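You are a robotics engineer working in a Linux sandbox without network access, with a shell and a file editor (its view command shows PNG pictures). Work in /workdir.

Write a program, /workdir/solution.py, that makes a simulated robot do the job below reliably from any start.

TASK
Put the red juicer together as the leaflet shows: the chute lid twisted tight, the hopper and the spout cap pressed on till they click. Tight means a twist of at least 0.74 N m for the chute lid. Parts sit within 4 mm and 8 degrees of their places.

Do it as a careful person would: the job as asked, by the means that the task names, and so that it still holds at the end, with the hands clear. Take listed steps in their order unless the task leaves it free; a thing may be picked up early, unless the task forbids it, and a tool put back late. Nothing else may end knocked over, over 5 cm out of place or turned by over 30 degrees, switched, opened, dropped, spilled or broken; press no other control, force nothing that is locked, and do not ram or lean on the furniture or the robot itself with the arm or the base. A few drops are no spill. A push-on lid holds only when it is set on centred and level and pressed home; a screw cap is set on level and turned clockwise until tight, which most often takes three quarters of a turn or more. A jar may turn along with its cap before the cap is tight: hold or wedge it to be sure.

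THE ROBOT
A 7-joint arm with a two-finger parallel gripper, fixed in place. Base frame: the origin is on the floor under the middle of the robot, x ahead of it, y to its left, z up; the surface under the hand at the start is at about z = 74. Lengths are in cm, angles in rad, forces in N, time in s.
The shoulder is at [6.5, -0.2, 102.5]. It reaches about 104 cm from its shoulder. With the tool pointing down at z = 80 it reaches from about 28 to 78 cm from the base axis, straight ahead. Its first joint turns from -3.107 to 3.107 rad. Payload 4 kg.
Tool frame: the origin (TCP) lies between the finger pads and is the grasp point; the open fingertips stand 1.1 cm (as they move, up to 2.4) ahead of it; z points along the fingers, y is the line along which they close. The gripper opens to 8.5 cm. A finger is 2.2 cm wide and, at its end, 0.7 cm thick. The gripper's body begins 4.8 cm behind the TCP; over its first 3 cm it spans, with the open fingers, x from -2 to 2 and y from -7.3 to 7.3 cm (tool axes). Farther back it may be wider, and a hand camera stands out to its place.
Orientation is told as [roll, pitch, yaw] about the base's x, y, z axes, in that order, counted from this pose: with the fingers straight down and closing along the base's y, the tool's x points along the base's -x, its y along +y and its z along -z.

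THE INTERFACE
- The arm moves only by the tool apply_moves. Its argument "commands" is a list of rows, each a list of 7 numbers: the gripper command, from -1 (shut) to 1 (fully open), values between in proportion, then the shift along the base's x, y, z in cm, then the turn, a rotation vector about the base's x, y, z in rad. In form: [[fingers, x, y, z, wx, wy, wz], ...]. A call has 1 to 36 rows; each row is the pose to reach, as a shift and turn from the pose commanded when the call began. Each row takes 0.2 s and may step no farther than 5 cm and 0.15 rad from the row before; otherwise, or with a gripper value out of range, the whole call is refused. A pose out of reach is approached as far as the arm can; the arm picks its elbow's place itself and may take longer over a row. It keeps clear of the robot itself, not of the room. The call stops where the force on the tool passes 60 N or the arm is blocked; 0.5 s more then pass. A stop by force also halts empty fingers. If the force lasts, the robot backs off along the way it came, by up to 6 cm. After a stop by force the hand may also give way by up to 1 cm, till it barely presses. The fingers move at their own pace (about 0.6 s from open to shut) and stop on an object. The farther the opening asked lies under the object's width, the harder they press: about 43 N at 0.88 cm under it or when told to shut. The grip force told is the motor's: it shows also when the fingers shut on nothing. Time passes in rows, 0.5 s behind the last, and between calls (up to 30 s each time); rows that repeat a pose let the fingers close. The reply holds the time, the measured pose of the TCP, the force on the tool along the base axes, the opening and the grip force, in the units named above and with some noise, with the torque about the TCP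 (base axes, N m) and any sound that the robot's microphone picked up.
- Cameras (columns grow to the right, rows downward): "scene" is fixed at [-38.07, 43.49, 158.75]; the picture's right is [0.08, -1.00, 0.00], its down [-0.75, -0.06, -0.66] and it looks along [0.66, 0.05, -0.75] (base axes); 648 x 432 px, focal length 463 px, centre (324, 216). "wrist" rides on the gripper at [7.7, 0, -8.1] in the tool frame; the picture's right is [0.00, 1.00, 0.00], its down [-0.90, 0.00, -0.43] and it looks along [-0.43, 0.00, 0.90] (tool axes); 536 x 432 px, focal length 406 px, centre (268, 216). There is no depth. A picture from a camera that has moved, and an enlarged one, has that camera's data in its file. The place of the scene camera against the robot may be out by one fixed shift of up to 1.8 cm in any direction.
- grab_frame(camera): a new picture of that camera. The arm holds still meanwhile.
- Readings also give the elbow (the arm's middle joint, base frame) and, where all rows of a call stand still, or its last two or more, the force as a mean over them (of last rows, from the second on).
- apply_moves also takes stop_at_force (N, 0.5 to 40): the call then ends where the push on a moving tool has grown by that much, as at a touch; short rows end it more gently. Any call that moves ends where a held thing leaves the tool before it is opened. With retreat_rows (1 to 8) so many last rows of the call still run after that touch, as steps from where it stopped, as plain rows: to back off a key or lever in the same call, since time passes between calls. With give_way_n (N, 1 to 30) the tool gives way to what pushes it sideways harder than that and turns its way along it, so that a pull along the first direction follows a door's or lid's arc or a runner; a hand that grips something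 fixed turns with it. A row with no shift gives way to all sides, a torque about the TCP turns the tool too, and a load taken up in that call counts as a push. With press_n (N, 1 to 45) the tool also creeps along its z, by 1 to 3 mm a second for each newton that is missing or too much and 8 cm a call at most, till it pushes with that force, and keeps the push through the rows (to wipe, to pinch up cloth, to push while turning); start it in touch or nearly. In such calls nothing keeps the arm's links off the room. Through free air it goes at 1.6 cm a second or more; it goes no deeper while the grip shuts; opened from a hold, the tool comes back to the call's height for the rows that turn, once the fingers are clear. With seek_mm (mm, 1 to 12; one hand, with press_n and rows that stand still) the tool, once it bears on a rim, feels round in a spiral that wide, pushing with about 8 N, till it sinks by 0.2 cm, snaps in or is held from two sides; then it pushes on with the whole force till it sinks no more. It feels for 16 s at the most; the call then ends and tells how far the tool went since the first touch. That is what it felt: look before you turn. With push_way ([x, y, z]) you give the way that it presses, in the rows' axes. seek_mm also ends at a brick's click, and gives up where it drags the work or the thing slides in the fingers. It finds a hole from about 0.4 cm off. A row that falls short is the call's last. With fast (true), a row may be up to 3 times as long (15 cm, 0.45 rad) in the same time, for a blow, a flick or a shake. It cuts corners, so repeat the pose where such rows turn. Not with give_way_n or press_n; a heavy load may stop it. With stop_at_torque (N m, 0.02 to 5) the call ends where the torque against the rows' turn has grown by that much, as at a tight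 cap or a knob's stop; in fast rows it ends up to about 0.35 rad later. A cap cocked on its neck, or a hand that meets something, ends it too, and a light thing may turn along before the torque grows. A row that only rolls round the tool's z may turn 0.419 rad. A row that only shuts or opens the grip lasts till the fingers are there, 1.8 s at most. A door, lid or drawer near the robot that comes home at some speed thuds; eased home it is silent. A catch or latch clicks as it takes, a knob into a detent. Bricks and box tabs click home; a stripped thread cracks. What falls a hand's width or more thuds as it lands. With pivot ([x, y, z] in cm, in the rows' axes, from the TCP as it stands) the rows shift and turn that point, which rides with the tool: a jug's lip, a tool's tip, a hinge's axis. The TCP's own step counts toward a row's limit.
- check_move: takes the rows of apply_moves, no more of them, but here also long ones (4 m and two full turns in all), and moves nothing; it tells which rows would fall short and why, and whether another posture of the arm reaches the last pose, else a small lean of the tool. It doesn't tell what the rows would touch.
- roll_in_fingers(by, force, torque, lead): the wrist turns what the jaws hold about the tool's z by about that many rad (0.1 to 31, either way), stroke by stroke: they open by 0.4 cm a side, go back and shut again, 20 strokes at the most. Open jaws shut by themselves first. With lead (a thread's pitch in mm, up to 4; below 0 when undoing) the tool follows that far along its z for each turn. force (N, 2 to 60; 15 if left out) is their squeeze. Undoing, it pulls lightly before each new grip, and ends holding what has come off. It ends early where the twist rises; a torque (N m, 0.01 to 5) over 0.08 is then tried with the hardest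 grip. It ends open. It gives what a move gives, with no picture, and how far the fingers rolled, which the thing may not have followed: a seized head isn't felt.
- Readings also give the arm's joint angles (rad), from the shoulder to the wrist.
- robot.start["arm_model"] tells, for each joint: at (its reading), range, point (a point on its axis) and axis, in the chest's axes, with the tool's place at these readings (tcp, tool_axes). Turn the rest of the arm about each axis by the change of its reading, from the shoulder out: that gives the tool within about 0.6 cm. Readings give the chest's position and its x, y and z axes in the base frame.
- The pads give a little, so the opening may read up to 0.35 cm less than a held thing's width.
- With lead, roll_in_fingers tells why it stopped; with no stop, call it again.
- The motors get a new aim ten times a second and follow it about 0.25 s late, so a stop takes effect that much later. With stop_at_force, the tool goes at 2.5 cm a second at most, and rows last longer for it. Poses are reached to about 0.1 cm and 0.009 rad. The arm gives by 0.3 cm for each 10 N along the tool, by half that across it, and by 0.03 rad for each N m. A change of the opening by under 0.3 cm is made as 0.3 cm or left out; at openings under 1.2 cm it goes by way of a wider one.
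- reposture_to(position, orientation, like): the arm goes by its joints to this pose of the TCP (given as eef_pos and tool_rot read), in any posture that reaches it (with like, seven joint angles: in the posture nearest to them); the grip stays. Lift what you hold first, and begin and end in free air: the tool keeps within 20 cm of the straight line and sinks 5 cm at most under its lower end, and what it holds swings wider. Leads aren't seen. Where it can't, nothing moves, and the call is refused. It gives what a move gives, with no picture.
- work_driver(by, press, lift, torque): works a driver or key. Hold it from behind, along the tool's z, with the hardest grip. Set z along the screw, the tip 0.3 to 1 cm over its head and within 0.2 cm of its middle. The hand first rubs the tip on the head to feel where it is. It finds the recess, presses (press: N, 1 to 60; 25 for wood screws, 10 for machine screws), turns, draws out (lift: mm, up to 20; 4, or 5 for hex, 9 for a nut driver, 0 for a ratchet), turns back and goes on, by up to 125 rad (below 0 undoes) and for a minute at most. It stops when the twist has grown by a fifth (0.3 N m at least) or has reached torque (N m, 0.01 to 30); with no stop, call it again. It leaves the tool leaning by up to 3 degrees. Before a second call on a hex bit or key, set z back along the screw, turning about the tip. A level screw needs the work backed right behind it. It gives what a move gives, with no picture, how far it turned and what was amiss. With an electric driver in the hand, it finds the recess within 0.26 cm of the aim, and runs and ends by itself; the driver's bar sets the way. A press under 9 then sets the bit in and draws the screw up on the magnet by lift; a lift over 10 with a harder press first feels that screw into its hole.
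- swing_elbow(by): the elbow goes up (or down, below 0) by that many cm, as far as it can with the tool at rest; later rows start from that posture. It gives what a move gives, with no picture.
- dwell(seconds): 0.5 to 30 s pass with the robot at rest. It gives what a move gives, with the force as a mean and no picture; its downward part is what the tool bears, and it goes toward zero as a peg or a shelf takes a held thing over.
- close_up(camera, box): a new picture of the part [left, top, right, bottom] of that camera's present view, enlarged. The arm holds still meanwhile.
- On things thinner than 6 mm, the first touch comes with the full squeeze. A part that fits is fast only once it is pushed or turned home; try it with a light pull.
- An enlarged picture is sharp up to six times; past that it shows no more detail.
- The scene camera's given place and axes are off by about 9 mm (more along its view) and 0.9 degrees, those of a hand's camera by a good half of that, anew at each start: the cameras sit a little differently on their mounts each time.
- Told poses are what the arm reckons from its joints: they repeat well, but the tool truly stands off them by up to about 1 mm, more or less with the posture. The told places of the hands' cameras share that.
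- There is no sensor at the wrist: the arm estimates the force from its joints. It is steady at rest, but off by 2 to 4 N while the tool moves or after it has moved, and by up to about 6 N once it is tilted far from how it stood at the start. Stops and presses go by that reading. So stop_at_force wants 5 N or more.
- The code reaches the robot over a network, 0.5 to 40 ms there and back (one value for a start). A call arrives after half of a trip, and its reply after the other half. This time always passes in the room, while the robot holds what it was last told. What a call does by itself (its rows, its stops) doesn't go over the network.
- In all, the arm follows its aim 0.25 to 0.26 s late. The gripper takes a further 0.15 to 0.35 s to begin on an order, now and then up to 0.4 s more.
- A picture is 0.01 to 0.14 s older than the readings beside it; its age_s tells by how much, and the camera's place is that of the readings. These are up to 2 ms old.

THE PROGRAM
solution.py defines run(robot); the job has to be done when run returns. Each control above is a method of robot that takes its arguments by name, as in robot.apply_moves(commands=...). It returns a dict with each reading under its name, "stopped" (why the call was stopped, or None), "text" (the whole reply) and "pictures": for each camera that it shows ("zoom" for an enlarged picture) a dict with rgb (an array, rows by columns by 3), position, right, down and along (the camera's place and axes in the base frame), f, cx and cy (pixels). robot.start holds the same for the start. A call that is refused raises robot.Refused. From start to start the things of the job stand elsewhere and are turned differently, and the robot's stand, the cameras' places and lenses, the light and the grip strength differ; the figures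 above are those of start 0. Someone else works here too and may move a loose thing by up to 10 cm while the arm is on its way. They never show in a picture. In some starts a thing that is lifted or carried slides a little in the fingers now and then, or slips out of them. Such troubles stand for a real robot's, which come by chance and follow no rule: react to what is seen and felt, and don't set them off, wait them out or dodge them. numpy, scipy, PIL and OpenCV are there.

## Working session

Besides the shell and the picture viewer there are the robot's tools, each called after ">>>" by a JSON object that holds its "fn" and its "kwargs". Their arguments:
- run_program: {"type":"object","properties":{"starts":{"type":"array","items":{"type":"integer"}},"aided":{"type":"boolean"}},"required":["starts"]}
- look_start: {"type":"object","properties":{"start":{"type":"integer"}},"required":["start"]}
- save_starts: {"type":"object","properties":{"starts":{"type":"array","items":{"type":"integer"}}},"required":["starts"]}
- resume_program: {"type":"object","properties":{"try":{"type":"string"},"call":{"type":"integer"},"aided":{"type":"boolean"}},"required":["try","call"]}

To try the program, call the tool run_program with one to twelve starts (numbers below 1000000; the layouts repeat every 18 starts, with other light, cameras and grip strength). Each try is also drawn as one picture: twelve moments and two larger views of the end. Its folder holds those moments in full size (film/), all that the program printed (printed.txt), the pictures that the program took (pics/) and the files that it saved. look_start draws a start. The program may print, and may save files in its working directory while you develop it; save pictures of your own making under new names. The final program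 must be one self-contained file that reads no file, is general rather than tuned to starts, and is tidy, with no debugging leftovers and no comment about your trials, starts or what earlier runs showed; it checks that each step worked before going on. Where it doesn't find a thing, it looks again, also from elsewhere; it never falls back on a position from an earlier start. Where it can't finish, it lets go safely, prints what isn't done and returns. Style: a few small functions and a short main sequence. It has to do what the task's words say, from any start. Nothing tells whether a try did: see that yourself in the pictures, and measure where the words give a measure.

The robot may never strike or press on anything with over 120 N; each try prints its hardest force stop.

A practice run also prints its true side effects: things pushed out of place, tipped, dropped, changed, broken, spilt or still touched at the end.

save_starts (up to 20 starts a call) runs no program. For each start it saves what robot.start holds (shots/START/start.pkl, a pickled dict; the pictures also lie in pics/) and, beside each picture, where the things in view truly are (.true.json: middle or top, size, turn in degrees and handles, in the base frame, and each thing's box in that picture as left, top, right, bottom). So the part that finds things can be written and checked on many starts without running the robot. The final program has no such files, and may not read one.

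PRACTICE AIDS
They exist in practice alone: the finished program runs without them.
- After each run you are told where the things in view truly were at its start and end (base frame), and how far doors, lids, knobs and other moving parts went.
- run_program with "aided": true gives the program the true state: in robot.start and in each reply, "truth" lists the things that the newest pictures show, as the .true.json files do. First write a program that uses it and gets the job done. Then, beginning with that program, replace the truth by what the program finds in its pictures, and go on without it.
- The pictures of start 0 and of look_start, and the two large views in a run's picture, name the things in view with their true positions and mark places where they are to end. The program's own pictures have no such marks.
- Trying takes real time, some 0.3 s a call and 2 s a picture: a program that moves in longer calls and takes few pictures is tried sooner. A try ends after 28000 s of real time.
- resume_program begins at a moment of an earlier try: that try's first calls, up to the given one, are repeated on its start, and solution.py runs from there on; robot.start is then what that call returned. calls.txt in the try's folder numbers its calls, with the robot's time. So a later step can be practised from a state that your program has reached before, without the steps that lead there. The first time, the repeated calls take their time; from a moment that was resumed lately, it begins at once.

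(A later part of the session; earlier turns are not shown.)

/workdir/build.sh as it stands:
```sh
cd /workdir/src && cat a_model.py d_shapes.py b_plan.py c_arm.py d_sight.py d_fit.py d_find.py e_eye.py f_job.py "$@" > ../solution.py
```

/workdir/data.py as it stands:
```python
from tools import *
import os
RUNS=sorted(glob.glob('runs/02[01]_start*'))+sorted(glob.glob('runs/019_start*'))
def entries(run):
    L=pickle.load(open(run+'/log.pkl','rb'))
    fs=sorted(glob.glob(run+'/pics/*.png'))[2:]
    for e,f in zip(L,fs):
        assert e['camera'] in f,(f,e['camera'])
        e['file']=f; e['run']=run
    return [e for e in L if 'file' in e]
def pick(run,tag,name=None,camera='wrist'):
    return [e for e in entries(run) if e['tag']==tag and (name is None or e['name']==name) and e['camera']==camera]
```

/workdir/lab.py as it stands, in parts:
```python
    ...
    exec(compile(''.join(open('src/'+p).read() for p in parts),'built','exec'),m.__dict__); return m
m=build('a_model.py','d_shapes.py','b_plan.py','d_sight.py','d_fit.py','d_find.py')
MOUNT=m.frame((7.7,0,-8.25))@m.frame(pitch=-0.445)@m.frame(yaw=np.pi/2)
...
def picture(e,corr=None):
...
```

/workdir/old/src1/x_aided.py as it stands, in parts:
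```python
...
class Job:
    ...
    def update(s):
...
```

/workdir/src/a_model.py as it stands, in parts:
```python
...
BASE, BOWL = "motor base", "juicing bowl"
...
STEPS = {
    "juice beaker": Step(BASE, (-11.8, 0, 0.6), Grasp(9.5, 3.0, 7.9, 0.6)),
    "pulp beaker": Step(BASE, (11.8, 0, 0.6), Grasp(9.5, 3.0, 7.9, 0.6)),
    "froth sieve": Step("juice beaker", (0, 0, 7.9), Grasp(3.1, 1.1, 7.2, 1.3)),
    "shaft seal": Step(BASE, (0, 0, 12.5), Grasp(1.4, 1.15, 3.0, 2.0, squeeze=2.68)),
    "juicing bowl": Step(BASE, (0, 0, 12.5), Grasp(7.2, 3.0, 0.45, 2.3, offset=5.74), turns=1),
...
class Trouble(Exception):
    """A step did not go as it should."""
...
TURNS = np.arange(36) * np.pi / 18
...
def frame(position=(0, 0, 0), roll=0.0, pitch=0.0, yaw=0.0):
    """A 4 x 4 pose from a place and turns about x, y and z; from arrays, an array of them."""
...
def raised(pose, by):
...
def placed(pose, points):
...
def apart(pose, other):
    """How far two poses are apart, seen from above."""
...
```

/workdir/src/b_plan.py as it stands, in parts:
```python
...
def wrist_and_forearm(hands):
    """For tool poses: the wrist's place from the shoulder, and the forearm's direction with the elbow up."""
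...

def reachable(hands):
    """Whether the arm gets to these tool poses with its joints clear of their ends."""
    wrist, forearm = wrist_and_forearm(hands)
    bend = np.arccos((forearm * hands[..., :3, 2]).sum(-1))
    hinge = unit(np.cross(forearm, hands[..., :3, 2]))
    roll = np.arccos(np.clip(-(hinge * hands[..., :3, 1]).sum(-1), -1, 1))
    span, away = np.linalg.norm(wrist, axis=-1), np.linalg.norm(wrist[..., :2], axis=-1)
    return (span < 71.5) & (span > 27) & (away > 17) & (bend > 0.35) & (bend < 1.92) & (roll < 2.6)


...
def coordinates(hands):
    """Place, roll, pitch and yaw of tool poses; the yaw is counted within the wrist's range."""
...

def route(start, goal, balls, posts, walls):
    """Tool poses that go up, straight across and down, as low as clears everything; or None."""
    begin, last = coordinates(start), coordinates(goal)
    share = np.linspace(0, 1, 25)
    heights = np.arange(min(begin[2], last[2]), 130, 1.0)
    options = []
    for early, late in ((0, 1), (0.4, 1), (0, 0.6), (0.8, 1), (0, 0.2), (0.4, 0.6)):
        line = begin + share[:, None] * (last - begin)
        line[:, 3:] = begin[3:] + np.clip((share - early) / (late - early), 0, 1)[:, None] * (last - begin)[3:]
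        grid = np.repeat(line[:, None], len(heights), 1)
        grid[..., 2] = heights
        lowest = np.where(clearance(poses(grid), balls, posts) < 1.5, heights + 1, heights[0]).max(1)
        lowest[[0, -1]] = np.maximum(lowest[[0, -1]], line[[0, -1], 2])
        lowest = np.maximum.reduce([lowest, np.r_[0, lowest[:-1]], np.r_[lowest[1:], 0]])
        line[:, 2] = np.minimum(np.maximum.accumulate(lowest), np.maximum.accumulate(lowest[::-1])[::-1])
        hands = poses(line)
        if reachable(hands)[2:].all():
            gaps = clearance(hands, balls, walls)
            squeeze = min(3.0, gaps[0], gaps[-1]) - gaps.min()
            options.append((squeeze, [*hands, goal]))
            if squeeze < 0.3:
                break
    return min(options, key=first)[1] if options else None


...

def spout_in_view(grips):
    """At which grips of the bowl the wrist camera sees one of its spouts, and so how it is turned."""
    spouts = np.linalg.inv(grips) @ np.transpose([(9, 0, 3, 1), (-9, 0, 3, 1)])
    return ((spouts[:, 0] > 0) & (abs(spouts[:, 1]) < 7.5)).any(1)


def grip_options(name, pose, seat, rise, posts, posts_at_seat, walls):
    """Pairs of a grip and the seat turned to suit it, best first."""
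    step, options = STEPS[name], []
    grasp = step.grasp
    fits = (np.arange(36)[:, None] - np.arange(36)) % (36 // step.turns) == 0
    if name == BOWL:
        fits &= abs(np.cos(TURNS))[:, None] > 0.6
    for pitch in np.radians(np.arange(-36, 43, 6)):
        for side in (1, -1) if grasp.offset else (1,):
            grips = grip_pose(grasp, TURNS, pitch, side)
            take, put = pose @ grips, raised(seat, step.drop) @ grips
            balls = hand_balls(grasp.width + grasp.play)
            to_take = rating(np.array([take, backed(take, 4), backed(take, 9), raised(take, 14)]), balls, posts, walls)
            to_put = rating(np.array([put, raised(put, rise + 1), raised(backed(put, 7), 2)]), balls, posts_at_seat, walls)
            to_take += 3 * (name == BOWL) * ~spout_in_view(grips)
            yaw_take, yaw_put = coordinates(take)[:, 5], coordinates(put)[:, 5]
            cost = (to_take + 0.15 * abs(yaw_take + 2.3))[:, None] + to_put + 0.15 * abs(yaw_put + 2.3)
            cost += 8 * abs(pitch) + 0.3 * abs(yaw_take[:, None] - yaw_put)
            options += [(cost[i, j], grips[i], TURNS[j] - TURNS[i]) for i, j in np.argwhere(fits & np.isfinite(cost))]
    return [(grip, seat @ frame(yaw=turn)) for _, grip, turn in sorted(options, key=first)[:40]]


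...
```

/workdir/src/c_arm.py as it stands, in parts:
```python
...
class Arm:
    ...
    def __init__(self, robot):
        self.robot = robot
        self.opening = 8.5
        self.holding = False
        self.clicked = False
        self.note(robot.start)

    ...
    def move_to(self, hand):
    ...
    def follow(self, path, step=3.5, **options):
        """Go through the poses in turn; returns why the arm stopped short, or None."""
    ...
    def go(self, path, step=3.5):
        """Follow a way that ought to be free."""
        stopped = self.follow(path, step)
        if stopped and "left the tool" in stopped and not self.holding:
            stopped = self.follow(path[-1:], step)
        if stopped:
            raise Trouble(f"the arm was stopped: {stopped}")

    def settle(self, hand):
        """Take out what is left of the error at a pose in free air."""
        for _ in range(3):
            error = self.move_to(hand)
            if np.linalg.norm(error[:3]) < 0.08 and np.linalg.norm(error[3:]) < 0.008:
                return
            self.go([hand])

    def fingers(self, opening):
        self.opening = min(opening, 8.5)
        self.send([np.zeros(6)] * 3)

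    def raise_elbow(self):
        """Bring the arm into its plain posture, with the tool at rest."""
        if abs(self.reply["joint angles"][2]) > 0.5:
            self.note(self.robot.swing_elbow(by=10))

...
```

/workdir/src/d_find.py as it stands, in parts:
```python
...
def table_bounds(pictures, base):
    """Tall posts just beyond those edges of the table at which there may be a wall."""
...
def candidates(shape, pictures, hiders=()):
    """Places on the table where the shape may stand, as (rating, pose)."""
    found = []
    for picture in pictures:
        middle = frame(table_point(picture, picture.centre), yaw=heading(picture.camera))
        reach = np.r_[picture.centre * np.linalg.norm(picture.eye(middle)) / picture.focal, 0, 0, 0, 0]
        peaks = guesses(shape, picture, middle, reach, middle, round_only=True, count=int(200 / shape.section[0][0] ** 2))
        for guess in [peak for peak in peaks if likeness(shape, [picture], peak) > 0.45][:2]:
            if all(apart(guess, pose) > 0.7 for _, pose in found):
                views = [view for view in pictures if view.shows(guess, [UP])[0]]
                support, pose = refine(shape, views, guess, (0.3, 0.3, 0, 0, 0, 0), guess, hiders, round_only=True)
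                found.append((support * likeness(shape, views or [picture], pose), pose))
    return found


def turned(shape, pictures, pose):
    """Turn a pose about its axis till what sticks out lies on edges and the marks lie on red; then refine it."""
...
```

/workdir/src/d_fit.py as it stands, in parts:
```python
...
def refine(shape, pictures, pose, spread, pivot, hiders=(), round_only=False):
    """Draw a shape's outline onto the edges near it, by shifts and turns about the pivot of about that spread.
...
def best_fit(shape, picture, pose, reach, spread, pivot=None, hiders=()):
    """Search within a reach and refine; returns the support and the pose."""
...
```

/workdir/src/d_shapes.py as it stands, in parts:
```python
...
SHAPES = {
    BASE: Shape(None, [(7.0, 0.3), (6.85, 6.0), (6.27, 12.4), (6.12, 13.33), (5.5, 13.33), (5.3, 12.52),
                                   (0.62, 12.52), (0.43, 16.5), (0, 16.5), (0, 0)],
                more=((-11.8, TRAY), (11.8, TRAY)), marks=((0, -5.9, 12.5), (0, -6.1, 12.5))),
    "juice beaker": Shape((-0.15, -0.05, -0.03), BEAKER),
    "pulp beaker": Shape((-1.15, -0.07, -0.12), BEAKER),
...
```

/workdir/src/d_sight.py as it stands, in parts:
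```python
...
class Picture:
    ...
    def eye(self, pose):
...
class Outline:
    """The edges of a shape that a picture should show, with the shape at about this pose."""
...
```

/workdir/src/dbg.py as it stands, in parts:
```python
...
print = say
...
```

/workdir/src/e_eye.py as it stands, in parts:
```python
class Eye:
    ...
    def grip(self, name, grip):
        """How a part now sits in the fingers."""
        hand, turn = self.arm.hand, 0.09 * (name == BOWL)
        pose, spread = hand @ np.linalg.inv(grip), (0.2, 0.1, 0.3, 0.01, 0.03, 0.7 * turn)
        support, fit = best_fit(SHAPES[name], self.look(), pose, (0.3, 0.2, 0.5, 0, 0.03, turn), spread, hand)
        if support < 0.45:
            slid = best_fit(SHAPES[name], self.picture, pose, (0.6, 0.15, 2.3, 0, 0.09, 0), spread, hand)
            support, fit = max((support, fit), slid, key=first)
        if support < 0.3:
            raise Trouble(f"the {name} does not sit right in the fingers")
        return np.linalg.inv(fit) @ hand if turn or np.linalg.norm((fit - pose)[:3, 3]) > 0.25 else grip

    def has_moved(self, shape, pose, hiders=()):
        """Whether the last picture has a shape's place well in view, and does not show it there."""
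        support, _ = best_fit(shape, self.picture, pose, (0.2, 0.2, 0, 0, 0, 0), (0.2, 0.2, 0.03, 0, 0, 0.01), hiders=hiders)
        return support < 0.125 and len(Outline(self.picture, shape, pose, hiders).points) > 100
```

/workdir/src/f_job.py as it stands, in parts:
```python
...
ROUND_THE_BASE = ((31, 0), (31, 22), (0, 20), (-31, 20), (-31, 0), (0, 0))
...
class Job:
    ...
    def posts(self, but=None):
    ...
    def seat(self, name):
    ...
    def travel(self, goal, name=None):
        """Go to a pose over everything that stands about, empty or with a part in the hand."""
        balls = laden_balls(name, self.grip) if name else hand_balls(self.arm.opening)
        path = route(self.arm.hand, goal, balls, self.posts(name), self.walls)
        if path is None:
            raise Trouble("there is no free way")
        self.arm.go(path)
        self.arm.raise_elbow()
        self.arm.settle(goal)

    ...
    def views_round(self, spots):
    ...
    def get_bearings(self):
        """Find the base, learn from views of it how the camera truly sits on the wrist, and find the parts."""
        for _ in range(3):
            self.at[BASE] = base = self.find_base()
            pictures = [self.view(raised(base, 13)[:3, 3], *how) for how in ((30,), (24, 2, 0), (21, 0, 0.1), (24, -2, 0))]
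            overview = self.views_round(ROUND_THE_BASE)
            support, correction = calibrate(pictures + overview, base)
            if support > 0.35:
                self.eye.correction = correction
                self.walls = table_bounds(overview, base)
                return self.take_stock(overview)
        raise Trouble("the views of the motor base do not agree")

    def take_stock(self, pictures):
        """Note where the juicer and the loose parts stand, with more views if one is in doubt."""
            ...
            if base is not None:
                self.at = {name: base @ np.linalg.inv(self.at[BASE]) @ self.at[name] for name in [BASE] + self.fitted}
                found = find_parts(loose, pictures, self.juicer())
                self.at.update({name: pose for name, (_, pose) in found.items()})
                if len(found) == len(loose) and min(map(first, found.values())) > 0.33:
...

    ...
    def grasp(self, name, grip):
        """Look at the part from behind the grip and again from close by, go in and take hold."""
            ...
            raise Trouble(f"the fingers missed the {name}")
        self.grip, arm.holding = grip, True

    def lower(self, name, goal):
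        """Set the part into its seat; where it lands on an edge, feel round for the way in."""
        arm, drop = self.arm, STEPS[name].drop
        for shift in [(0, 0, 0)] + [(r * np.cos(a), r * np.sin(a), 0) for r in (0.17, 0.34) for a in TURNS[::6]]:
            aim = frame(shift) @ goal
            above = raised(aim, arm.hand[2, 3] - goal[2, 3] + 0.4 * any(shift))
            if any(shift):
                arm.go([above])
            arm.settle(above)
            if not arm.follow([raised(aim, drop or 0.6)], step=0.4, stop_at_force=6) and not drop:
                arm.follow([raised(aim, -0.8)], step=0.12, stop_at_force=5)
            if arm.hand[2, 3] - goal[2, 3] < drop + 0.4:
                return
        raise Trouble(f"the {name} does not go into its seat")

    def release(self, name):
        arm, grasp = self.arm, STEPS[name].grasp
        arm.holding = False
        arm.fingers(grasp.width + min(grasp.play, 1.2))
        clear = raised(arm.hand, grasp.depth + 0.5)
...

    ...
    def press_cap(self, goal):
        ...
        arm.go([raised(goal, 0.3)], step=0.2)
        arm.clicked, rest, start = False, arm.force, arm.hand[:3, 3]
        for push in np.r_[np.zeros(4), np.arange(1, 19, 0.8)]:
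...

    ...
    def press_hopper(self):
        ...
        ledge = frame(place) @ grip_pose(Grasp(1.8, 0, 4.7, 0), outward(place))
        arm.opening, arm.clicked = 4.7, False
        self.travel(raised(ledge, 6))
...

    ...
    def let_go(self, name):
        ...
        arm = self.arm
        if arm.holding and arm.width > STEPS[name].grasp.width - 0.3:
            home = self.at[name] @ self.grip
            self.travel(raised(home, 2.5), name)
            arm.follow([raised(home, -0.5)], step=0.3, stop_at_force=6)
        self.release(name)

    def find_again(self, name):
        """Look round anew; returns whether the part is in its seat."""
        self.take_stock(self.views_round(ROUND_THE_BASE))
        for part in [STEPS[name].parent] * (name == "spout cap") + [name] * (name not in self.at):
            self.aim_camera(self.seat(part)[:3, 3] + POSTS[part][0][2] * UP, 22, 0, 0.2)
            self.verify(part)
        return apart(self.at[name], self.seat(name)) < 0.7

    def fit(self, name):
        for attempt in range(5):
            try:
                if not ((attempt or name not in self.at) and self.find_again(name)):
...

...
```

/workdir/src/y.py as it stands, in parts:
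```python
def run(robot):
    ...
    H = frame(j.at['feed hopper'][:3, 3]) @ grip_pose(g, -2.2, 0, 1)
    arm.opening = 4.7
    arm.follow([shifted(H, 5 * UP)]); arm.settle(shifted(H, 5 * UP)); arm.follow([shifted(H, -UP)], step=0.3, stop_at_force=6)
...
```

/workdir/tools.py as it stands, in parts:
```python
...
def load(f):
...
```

```bash
cd /workdir && cp -r src old/src_ctx4 && python - <<'E'
import re
def sub(f,a,b):
    s=open('src/'+f).read(); assert s.count(a)==1,(f,a,s.count(a)); open('src/'+f,'w').write(s.replace(a,b))
sub('a_model.py','squeeze=2.68','squeeze=2.87')
sub('b_plan.py','''def reachable(hands):
    """Whether the arm gets to these tool poses with its joints clear of their ends."""''','''def reachable(hands, spare=1.0):
    """Whether the arm gets to these tool poses with its joints clear of their ends, by a margin from 0 to 1."""''')
sub('b_plan.py','''    return (span < 71.5) & (span > 27) & (away > 17) & (bend > 0.35) & (bend < 1.92) & (roll < 2.6)
''','''    margins = [(72.7 - span) / 1.2, (span - 25) / 2, (away - 15) / 2, (bend - 0.2) / 0.15, (2.02 - bend) / 0.1, (2.75 - roll) / 0.15]
    return np.min(margins, 0) > spare
''')
sub('b_plan.py','def route(start, goal, balls, posts, walls):','def route(start, goal, balls, posts, walls, spare=1.0):')
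sub('b_plan.py','if reachable(hands)[2:].all():','if reachable(hands, spare)[2:].all():')
sub('b_plan.py','''def spout_in_view(grips):
    """At which grips of the bowl the wrist camera sees one of its spouts, and so how it is turned."""
    spouts = np.linalg.inv(grips) @ np.transpose([(9, 0, 3, 1), (-9, 0, 3, 1)])
    return ((spouts[:, 0] > 0) & (abs(spouts[:, 1]) < 7.5)).any(1)
''','''def spouts_aside(grips):
    """How far aside of the wrist camera's view the bowl's spouts are, which tell how it is turned."""
    spouts = np.linalg.inv(grips) @ np.transpose([(9, 0, 3, 1), (-9, 0, 3, 1)])
    return np.where(spouts[:, 0] > 0, abs(spouts[:, 1]), 9).min(1).clip(3, 9)
''')
sub('b_plan.py','to_take += 3 * (name == BOWL) * ~spout_in_view(grips)','to_take += 0.7 * (name == BOWL) * spouts_aside(grips)')
sub('c_arm.py','''        self.holding = False
''','''        self.held = 0.0   # width of what the fingers hold
''')
sub('c_arm.py','''        stopped = self.follow(path, step)
        if stopped and "left the tool" in stopped and not self.holding:
            stopped = self.follow(path[-1:], step)
        if stopped:
            raise Trouble(f"the arm was stopped: {stopped}")
''','''        for _ in range(3):
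            stopped = self.follow(path, step)
            if self.lost_hold():
                raise Trouble("the part has slipped out of the fingers")
            if not stopped:
                return
            if "left the tool" not in stopped:
                break
            path = path[np.argmin([np.linalg.norm(self.move_to(hand)) for hand in path]):]
        raise Trouble(f"the arm has {stopped}")

    def lost_hold(self):
        return self.width < self.held - 0.3
''')
sub('d_find.py','if all(apart(guess, pose) > 0.7 for _, pose in found):','if all(apart(guess, pose) > 0.25 for _, pose in found):')
E
cat > v.py <<'E'
from lab import *
import types
r='runs/023_start38'; E=entries(r)
e=[e for e in E if e['name']=='chute lid' and e['tag'][-2]=='grip'][0]
print(e['call'], m.coordinates(e['hand']).round(2))
txt=open(r+'/log.txt').read().split('\n')
i=[k for k,l in enumerate(txt) if l.startswith(' #%d '%e['call'])][0]
print('\n'.join(l[:200] for l in txt[i-3:i+12]))
h=e['hand']; w,f=m.wrist_and_forearm(h); print('span',np.linalg.norm(w),'bend',np.arccos(f@h[:3,2]))
E
python v.py
```

```text
333 [72.86 48.11 85.8  -0.    0.52 -2.5 ]
 #330 apply 9 8 [72.92, 48.15, 83.79] [-0.004, 0.523, -2.498] F [1.1, -0.2, -1.1] T [0.12, 0.27, 0.09] w 7.6 0.0 q 0.6 1.1 -0.1 0.8 0.1 0.7 -0.0 
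 #331 apply 3 [72.87, 48.11, 83.76] [0.002, 0.52, -2.494] F [1.3, 0.6, -0.9] T [0.14, 0.32, 0.14] w 5.47 34.6 q 0.6 1.1 -0.1 0.8 0.2 0.7 -0.0 ['mean force: [1.24, 0.27, -0.78]']
 #332 apply 3 [72.86, 48.11, 85.8] [0.0, 0.52, -2.496] F [1.7, -0.2, -2.3] T [0.1, 0.33, 0.04] w 5.47 34.5 q 0.6 1.1 -0.1 0.8 0.1 0.7 -0.0 
 #333 picture 71 fit set_in grip look
   fit chute lid 0.61 miss [0.01 0.01 0.41] yaw 0 tilt 0
Trying again: there is no free way.
 #334 apply 1 [72.87, 48.09, 85.92] [0.002, 0.532, -2.494] F [1.6, 0.1, -2.3] T [0.0, 0.13, -0.08] w 5.47 34.8 q 0.6 1.1 -0.1 0.8 0.1 0.7 -0.0 
 #335 apply 11 6 [72.95, 48.18, 83.77] [0.002, 0.531, -2.494] F [2.8, 0.3, 0.4] T [0.06, 0.48, 0.32] w 5.47 35.0 q 0.6 1.1 -0.1 0.8 0.2 0.7 -0.0 ["stopped in row 11: the force on the tool changed by a
 #336 apply 3 [72.95, 48.18, 83.79] [0.002, 0.531, -2.494] F [2.5, 0.0, -0.6] T [0.11, 0.36, 0.26] w 6.69 0.1 q 0.6 1.1 -0.1 0.8 0.2 0.7 -0.0 ['mean force: [2.57, 0.02, -0.44]']
 #337 apply 8 [70.07, 46.02, 93.93] [0.002, 0.534, -2.494] F [1.5, -0.2, -1.0] T [0.13, 0.33, 0.22] w 6.69 0.0 q 0.6 0.9 -0.1 0.9 0.1 0.8 -0.0 
 #338 apply 13 [54.37, 18.9, 109.31] [-0.002, 0.399, -2.768] F [0.9, 0.8, -1.9] T [0.12, 0.3, 0.0] w 8.48 0.1 q 0.3 0.2 -0.1 1.5 0.0 1.0 -0.0 
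 #339 apply 1 [54.4, 19.06, 109.45] [0.0, 0.399, -2.768] F [1.1, 0.3, -1.7] T [0.05, 0.15, 0.11] w 8.48 0.1 q 0.3 0.2 -0.1 1.5 0.0 1.0 -0.0 
 #340 apply 1 [54.4, 18.95, 109.33] [0.0, 0.398, -2.768] F [1.1, 0.4, -1.5] T [0.05, 0.41, 0.07] w 8.48 0.1 q 0.3 0.2 -0.1 1.5 0.0 1.0 -0.0 
 #341 picture 72 find_again views_round view look
 #342 apply 7 [70.49, 33.75, 109.34] [0.004, 0.396, -2.656] F [1.2, -0.1, -1.6] T [0.17, 0.04, 0.04] w 8.48 0.0 q 0.4 0.8 -0.1 0.6 0.1 1.4 -0.0 
span 67.76202187409477 bend 0.737391220783121
```

```bash
cd /workdir && python - <<'E'
import pickle
s=pickle.load(open('shots/0/start.pkl','rb'))
am=s['arm_model']
print([ (j['range']) for j in (am['joints'] if isinstance(am,dict) and 'joints' in am else am)])
E
cat > v.py <<'E'
import re,glob,numpy as np,pickle
# true slides in hand: truth against the planned grip
from lab import *
for r in sorted(glob.glob('runs/02[23]*')):
    for e in entries(r):
        n=e['name']
        if e['tag'][-2]=='grip' and n in e['truth']:
            pose=e['hand']@np.linalg.inv(e['grip']); t=e['truth'][n]
            d=t['centre']-m.placed(pose,(0,-0.25*(n==m.BOWL),t['size'][2]/2))
            if np.linalg.norm(d)>0.33 or t['tilt']>2: print(r[5:],e['call'],n,np.round(d,2),t['tilt'])
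E
python v.py
```

```text
022_start36 86 froth sieve [ 0.03 -0.01 -0.09] 4
022_start39 118 juicing bowl [0.13 0.58 0.15] 1
023_start38 104 shaft seal [0.07 0.19 0.31] 1
023_start38 313 screw auger [-0.09 -0.06 -0.68] 0
023_start40 237 wiper cage [-0.01  0.07 -0.48] 2
023_start40 324 chute lid [ 0.07  0.02 -0.64] 0
023_start40 401 food pusher [-0.26 -0.11 -1.51] 0
023_start43 194 shaft seal [-0.08  0.2   0.27] 2
023_start44 310 feed hopper [ 0.18 -0.14 -0.88] 2
023_start45 111 shaft seal [-0.01  0.2   0.23] 3
023_start46 107 shaft seal [-0.15  0.29  0.33] 2
023_start47 241 juicing bowl [0.34 0.39 0.04] 1
023_start47 425 food pusher [ 0.03 -0.06 -0.61] 1Traceback (most recent call last):
  File "<stdin>", line 4, in <module>
TypeError: string indices must be integers, not 'str'
```

```bash
cd /workdir && python -c "
import pickle
s=pickle.load(open('shots/0/start.pkl','rb'))
print(str(s['arm_model'])[:1500])"; cat > t12.py <<'E'
from lab import *
from multiprocessing import Pool
def work(r):
    out=[]; g0={}
    for e in entries(r):
        n=e['name']
        if e['tag'][-2]=='grip' and n in e['truth'] and n!=m.BOWL:
            hand=e['hand']
            if hand[2,3]-e['at'][n][2,3]-e['grip'][2,3]<2.6: g0[n]=e['grip']
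            p=picture(e,e['correction']);  pose=hand@np.linalg.inv(g0[n]); t=e['truth'][n]; sh=m.SHAPES[n]
            spread=(0.2,0.1,0.3,0.01,0.03,0)
            s0,f0=m.refine(sh,[p],pose,(0.04,0.04,0.04,0.004,0.004,0),hand)
            s,f=m.best_fit(sh,p,pose,(0.3,0.2,0.5,0,0.03,0),spread,hand)
            if s<0.45: s,f=max((s,f),m.best_fit(sh,p,pose,(0.6,0.15,2.3,0,0.09,0),spread,hand),key=m.first)
            err=lambda f:m.placed(f,(0,0,t['size'][2]/2))-t['centre']
            out.append((r[5:],e['call'],n,s0,s,err(pose),err(f0),err(f),np.linalg.norm((f-pose)[:3,3]),t['tilt']))
    return out
if __name__=='__main__':
    with Pool(2) as P: R=sum(P.map(work,sorted(glob.glob('runs/02[23]*'))),[])
    for r,c,n,s0,s,e,e0,e1,d,t in R:
        if d>0.25 or np.linalg.norm(e)>0.33 or s-s0>0.12: print(r,c,n,'%.2f %.2f d %.2f'%(s0,s,d),e.round(2),e1.round(2),t)
    print(len(R))
E
export OMP_NUM_THREADS=1 OPENBLAS_NUM_THREADS=1; python t12.py
```

```text
{'at': [1.1678, 0.08482, 0.00035, 1.57952, 0.0, 1.4769, 1.97397], 'range': [[-3.05433, 3.05433], [-2.19911, 2.19911], [-3.05433, 3.05433], [0.03491, 2.53073], [-3.05433, 3.05433], [-2.04204, 2.04204], [-3.05433, 3.05433]], 'point': [[6.0, 0.0, -12.84], [6.49, -0.21, 0.0], [7.78, 1.18, 20.96], [7.89, 3.07, 41.92], [15.45, 22.4, 39.98], [19.58, 32.11, 38.99], [19.56, 32.12, 22.24]], 'axis': [[0.0, 0.0, 1.0], [-0.9199, 0.3923, 0.0], [-0.0332, -0.0779, -0.9964], [-0.9197, 0.3925, 0.0], [-0.3908, -0.9157, 0.0935], [-0.9197, 0.3925, 0.0], [-0.0001, -0.0003, 1.0]], 'slides': [False, False, False, False, False, False, False], 'tcp': [19.56, 32.13, 8.04], 'tool_axes': [[-1.0, 0.0002, -0.0001], [0.0002, 1.0, 0.0003], [0.0001, 0.0003, -1.0]]}
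022_start36 86 froth sieve 0.42 0.63 d 0.17 [-0.03  0.01  0.09] [-0.02  0.08  0.01] 4
023_start38 51 juice beaker 0.54 0.72 d 0.11 [-0.02  0.06  0.08] [ 0.03 -0.05  0.06] 0
023_start38 102 shaft seal 0.55 0.60 d 0.36 [ 0.03  0.01 -0.02] [-0.09 -0.14 -0.31] 0
023_start38 191 shaft seal 0.60 0.66 d 0.29 [ 0.01 -0.02 -0.09] [-0.16 -0.16 -0.27] 1
023_start38 313 screw auger 0.64 0.69 d 0.59 [0.09 0.06 0.68] [0.09 0.04 0.09] 0
023_start38 333 chute lid 0.61 0.61 d 0.36 [-0.02 -0.    0.05] [0.01 0.01 0.41] 0
023_start38 371 chute lid 0.48 0.58 d 0.40 [0.08 0.05 0.05] [ 0.02 -0.06  0.38] 0
023_start38 411 chute lid 0.60 0.60 d 0.35 [ 0.01 -0.    0.06] [ 0.01 -0.05  0.39] 0
023_start38 450 chute lid 0.60 0.61 d 0.38 [ 0.08  0.01 -0.03] [ 0.04 -0.04  0.33] 0
023_start40 54 juice beaker 0.52 0.72 d 0.10 [-0.07  0.08  0.03] [ 0.   -0.    0.02] 0
023_start40 133 pulp beaker 0.46 0.75 d 0.12 [0.03 0.01 0.12] [ 0.06 -0.05  0.02] 0
023_start40 162 shaft seal 0.61 0.70 d 0.36 [0.04 0.05 0.08] [ 0.09 -0.13 -0.21] 0
023_start40 237 wiper cage 0.12 0.66 d 0.57 [ 0.01 -0.07  0.48] [ 0.1   0.08 -0.03] 2
023_start40 324 chute lid 0.40 0.83 d 0.66 [-0.07 -0.02  0.64] [ 0.05  0.04 -0.  ] 0
023_start40 326 chute lid 0.25 0.73 d 0.64 [-0.02 -0.03  0.69] [0.05 0.03 0.06] 0
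023_start40 401 food pusher 0.39 0.67 d 1.38 [0.26 0.11 1.51] [0.19 0.04 0.13] 0
023_start40 404 food pusher 0.33 0.55 d 1.00 [0.21 0.04 1.56] [0.17 0.06 0.56] 0
023_start41 238 chute lid 0.51 0.60 d 0.37 [ 0.05  0.01 -0.03] [-0.01 -0.02  0.32] 0
023_start42 48 juice beaker 0.47 0.66 d 0.07 [ 0.03 -0.03  0.02] [0.   0.05 0.  ] 0
023_start42 52 juice beaker 0.55 0.71 d 0.12 [-0.04 -0.09  0.04] [-0.05  0.03  0.03] 0
023_start42 68 pulp beaker 0.30 0.56 d 0.18 [-0.07 -0.02  0.23] [-0.05  0.04  0.06] 0
023_start42 70 pulp beaker 0.29 0.51 d 0.16 [-0.02  0.03  0.24] [-0.03  0.08  0.07] 0
023_start42 105 shaft seal 0.62 0.65 d 0.33 [-0.01  0.16 -0.01] [ 0.04 -0.07 -0.21] 0
023_start43 109 shaft seal 0.65 0.68 d 0.33 [0.04 0.08 0.01] [ 0.13 -0.13 -0.2 ] 0
023_start43 190 shaft seal 0.57 0.62 d 0.33 [ 0.07 -0.04 -0.05] [ 0.19 -0.17 -0.31] 1
023_start43 402 feed hopper 0.25 0.68 d 0.14 [-0.04  0.03  0.06] [ 0.1   0.07 -0.  ] 0
023_start44 310 feed hopper 0.19 0.61 d 0.72 [-0.18  0.14  0.88] [-0.05  0.04  0.2 ] 2
023_start45 109 shaft seal 0.62 0.69 d 0.33 [-0.08 -0.05  0.08] [-0.07 -0.17 -0.21] 0
023_start45 250 chute lid 0.53 0.53 d 0.32 [-0.06 -0.02  0.05] [-0.02 -0.01  0.37] 0
023_start45 252 chute lid 0.68 0.68 d 0.37 [-0.01 -0.08 -0.02] [-0.01 -0.04  0.35] 1
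023_start45 310 feed hopper 0.46 0.64 d 0.18 [ 0.04 -0.09  0.08] [-0.   -0.03 -0.08] 0
023_start46 70 pulp beaker 0.34 0.50 d 0.13 [0.   0.02 0.08] [ 0.02 -0.11  0.07] 0
023_start46 105 shaft seal 0.37 0.45 d 0.37 [ 0.04 -0.06  0.03] [ 0.14 -0.27 -0.24] 0
023_start46 215 shaft seal 0.40 0.49 d 0.31 [ 0.05 -0.01  0.07] [ 0.11 -0.13 -0.2 ] 0
023_start47 425 food pusher 0.35 0.61 d 0.45 [-0.03  0.06  0.61] [0.02 0.12 0.17] 1
023_start48 105 shaft seal 0.70 0.75 d 0.27 [0.11 0.05 0.01] [-0.07 -0.08 -0.15] 1
023_start49 87 pulp beaker 0.33 0.62 d 0.09 [-0.03  0.02  0.01] [ 0.06  0.07 -0.02] 0
023_start49 91 pulp beaker 0.30 0.54 d 0.08 [-0.    0.05  0.09] [0.06 0.1  0.06] 0
023_start49 129 shaft seal 0.54 0.58 d 0.39 [0.12 0.1  0.05] [-0.05 -0.04 -0.25] 0
023_start49 134 shaft seal 0.53 0.55 d 0.31 [0.17 0.12 0.04] [ 0.06 -0.02 -0.21] 2
317
```

```bash
cd /workdir && python - <<'E'
def sub(f,a,b):
    s=open('src/'+f).read(); assert s.count(a)==1,(f,a,s.count(a)); open('src/'+f,'w').write(s.replace(a,b))
sub('b_plan.py','(2.02 - bend) / 0.1','(2.0 - bend) / 0.08')
sub('e_eye.py','''        hand, turn = self.arm.hand, 0.09 * (name == BOWL)
        pose, spread = hand @ np.linalg.inv(grip), (0.2, 0.1, 0.3, 0.01, 0.03, 0.7 * turn)''','''        hand, turn = self.arm.hand, 0.15 * (name == BOWL)
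        pose, spread = hand @ np.linalg.inv(grip), (0.2, 0.1, 0.3, 0.01, 0.03, 0.4 * turn)''')
sub('e_eye.py','> 0.25 else grip','> 0.42 else grip')
sub('e_eye.py','''        """Whether the last picture has a shape's place well in view, and does not show it there."""
        support, _ = best_fit(shape, self.picture, pose, (0.2, 0.2, 0, 0, 0, 0), (0.2, 0.2, 0.03, 0, 0, 0.01), hiders=hiders)
        return support < 0.125 and len(Outline(self.picture, shape, pose, hiders).points) > 100
''','''        """Whether the last picture has a shape's place well in view, and does not show it there."""
        support, fit = best_fit(shape, self.picture, pose, (0.2, 0.2, 0, 0, 0, 0), (0.2, 0.2, 0.03, 0, 0, 0.01), hiders=hiders)
        in_view = len(Outline(self.picture, shape, pose, hiders).points) > 100
        return in_view and (support < 0.125 or apart(fit, pose) > 0.45)
''')
sub('f_job.py','''        path = route(self.arm.hand, goal, balls, self.posts(name), self.walls)
        if path is None:''','''        scene = self.arm.hand, goal, balls, self.posts(name), self.walls
        path = route(*scene) or route(*scene, spare=0.0)
        if path is None:''')
sub('f_job.py','''            if support > 0.35:
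                self.eye.correction = correction
                self.walls = table_bounds(overview, base)
                return self.take_stock(overview)''','''            if support > 0.25:
                self.eye.correction = correction
                self.walls = table_bounds(overview, base)
                return self.take_stock(pictures + overview)''')
sub('f_job.py','''                self.at = {name: base @ np.linalg.inv(self.at[BASE]) @ self.at[name] for name in [BASE] + self.fitted}
''','''                self.at |= {name: base @ np.linalg.inv(self.at[BASE]) @ self.at[name] for name in [BASE] + self.fitted}
''')
sub('f_job.py','''                self.at.update({name: pose for name, (_, pose) in found.items()})''','''                self.at |= {name: pose for name, (_, pose) in found.items()}''')
sub('f_job.py','self.grip, arm.holding = grip, True','self.grip, arm.held = grip, arm.width')
sub('f_job.py','''        arm, drop = self.arm, STEPS[name].drop
        for shift in [(0, 0, 0)] + [(r * np.cos(a), r * np.sin(a), 0) for r in (0.17, 0.34) for a in TURNS[::6]]:
            aim = frame(shift) @ goal
            above = raised(aim, arm.hand[2, 3] - goal[2, 3] + 0.4 * any(shift))
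            if any(shift):
                arm.go([above])
            arm.settle(above)
            if not arm.follow([raised(aim, drop or 0.6)], step=0.4, stop_at_force=6) and not drop:
                arm.follow([raised(aim, -0.8)], step=0.12, stop_at_force=5)
            if arm.hand[2, 3] - goal[2, 3] < drop + 0.4:
                return
''','''        arm, drop, height = self.arm, STEPS[name].drop, self.arm.hand[2, 3] - goal[2, 3]
        shifts = [(0, 0, 0)] * 2 + [(r * np.cos(a), r * np.sin(a), 0) for r in (0.15, 0.3) for a in TURNS[::6]]
        for shift, force in zip(shifts, [5.5] + [9] * len(shifts)):
            aim = frame(shift) @ goal
            arm.settle(raised(aim, height))
            if not arm.follow([raised(aim, drop or 0.6)], step=0.4, stop_at_force=force) and not drop:
                arm.follow([raised(aim, -0.8)], step=0.12, stop_at_force=force)
            if arm.hand[2, 3] - goal[2, 3] < drop + 0.5:
                return
            height = min(height, arm.hand[2, 3] - goal[2, 3] + 1.0)
            arm.go([raised(aim, height)], step=0.5)
''')
sub('f_job.py','''        arm.holding = False
        arm.fingers(grasp.width + min''','''        arm.held = 0.0
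        arm.fingers(grasp.width + min''')
sub('f_job.py','''            arm.holding = False
            turn, firm''','''            arm.held = 0.0
            turn, firm''')
sub('f_job.py','''        if arm.holding and arm.width > STEPS[name].grasp.width - 0.3:
            home = self.at[name] @ self.grip
            self.travel(raised(home, 2.5), name)
            arm.follow([raised(home, -0.5)], step=0.3, stop_at_force=6)
        self.release(name)''','''        if arm.held and not arm.lost_hold():
            home = self.at[name] @ self.grip
            with suppress(Trouble):
                self.travel(raised(home, 2.5), name)
            if not arm.lost_hold():
                arm.follow([raised(arm.hand, home[2, 3] - 0.5 - arm.hand[2, 3])], step=0.3, stop_at_force=6)
        self.release(name)''')
sub('f_job.py','''        self.take_stock(self.views_round(ROUND_THE_BASE))
        for part''','''        pictures = self.views_round(ROUND_THE_BASE)
        self.at.pop(name, None)
        self.take_stock(pictures)
        for part''')
E
grep -n "holding" src/*.py
```

```text
(no output)
```

```bash
cd /workdir && python - <<'E'
def sub(f,a,b):
    s=open('src/'+f).read(); assert s.count(a)==1,(f,a,s.count(a)); open('src/'+f,'w').write(s.replace(a,b))
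sub('f_job.py','''        arm.clicked, rest, start = False, arm.force, arm.hand[:3, 3]''','''        rest, start = arm.force, arm.hand[:3, 3]''')
sub('f_job.py','''        arm.opening, arm.clicked = 4.7, False''','''        arm.opening = 4.7''')
sub('f_job.py','''        return apart(self.at[name], self.seat(name)) < 0.7
''','''        return apart(self.at[name], self.seat(name)) < 0.7 and (name != "spout cap" or self.arm.clicked)
''')
sub('f_job.py','''    def fit(self, name):
''','''    def fit(self, name):
        self.arm.clicked = False
''')
E
grep -h -o "heard: [a-z]*" runs/02[123]*/log.txt | sort | uniq -c; for r in runs/023_start4[1-5]; do grep -E "=====|heard" $r/log.txt | sed -E 's/.*heard/   heard/' | cut -c1-30 | tr '\n' ' '; echo; done; sh build.sh dbg.py && python -c "import ast;ast.parse(open('solution.py').read())"
```

```text
      1 heard: crash
     49 heard: snap
      2 heard: thud
===== juice beaker t 57.0 cpu  ===== pulp beaker t 110.1 cpu  ===== froth sieve t 133.9 cpu  ===== shaft seal t 159.0 cpu 4 ===== juicing bowl t 189.2 cpu ===== spout cap t 216.8 cpu 50    heard: snap'] ===== wiper cage t 259.9 cpu 5 ===== cone strainer t 286.6 cp ===== screw auger t 311.9 cpu  ===== chute lid t 338.2 cpu 64 ===== feed hopper t 397.8 cpu     heard: snap'] ===== food pusher t 442.4 cpu  
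===== juice beaker t 53.5 cpu  ===== pulp beaker t 109.7 cpu  ===== froth sieve t 133.0 cpu  ===== shaft seal t 161.9 cpu 4 ===== juicing bowl t 201.3 cpu ===== spout cap t 229.6 cpu 53    heard: snap'] ===== wiper cage t 268.6 cpu 5 ===== cone strainer t 291.9 cp ===== screw auger t 314.4 cpu  ===== chute lid t 342.1 cpu 68 ===== feed hopper t 405.9 cpu     heard: snap'] ===== food pusher t 448.5 cpu  
===== juice beaker t 53.2 cpu  ===== pulp beaker t 109.7 cpu  ===== froth sieve t 131.6 cpu  ===== shaft seal t 157.3 cpu 4 ===== juicing bowl t 330.2 cpu ===== spout cap t 358.5 cpu 78    heard: snap'] ===== wiper cage t 397.3 cpu 8 ===== cone strainer t 420.1 cp ===== screw auger t 442.2 cpu  ===== chute lid t 472.6 cpu 94 ===== feed hopper t 532.0 cpu     heard: snap'] ===== food pusher t 575.4 cpu  
===== juice beaker t 54.1 cpu  ===== pulp beaker t 108.7 cpu  ===== froth sieve t 141.5 cpu  ===== shaft seal t 165.7 cpu 4 ===== juicing bowl t 190.4 cpu ===== spout cap t 218.2 cpu 50    heard: snap'] ===== wiper cage t 256.7 cpu 5 ===== cone strainer t 283.3 cp ===== screw auger t 308.5 cpu  ===== chute lid t 336.3 cpu 64 ===== feed hopper t 420.8 cpu     heard: snap'] ===== food pusher t 466.6 cpu  
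===== juice beaker t 53.0 cpu  ===== pulp beaker t 107.1 cpu  ===== froth sieve t 133.7 cpu  ===== shaft seal t 164.6 cpu 4 ===== juicing bowl t 204.0 cpu ===== spout cap t 235.6 cpu 49    heard: snap'] ===== wiper cage t 276.1 cpu 5 ===== cone strainer t 301.5 cp ===== screw auger t 326.0 cpu  ===== chute lid t 351.4 cpu 63 ===== feed hopper t 420.2 cpu     heard: snap'] ===== food pusher t 467.9 cpu  
```

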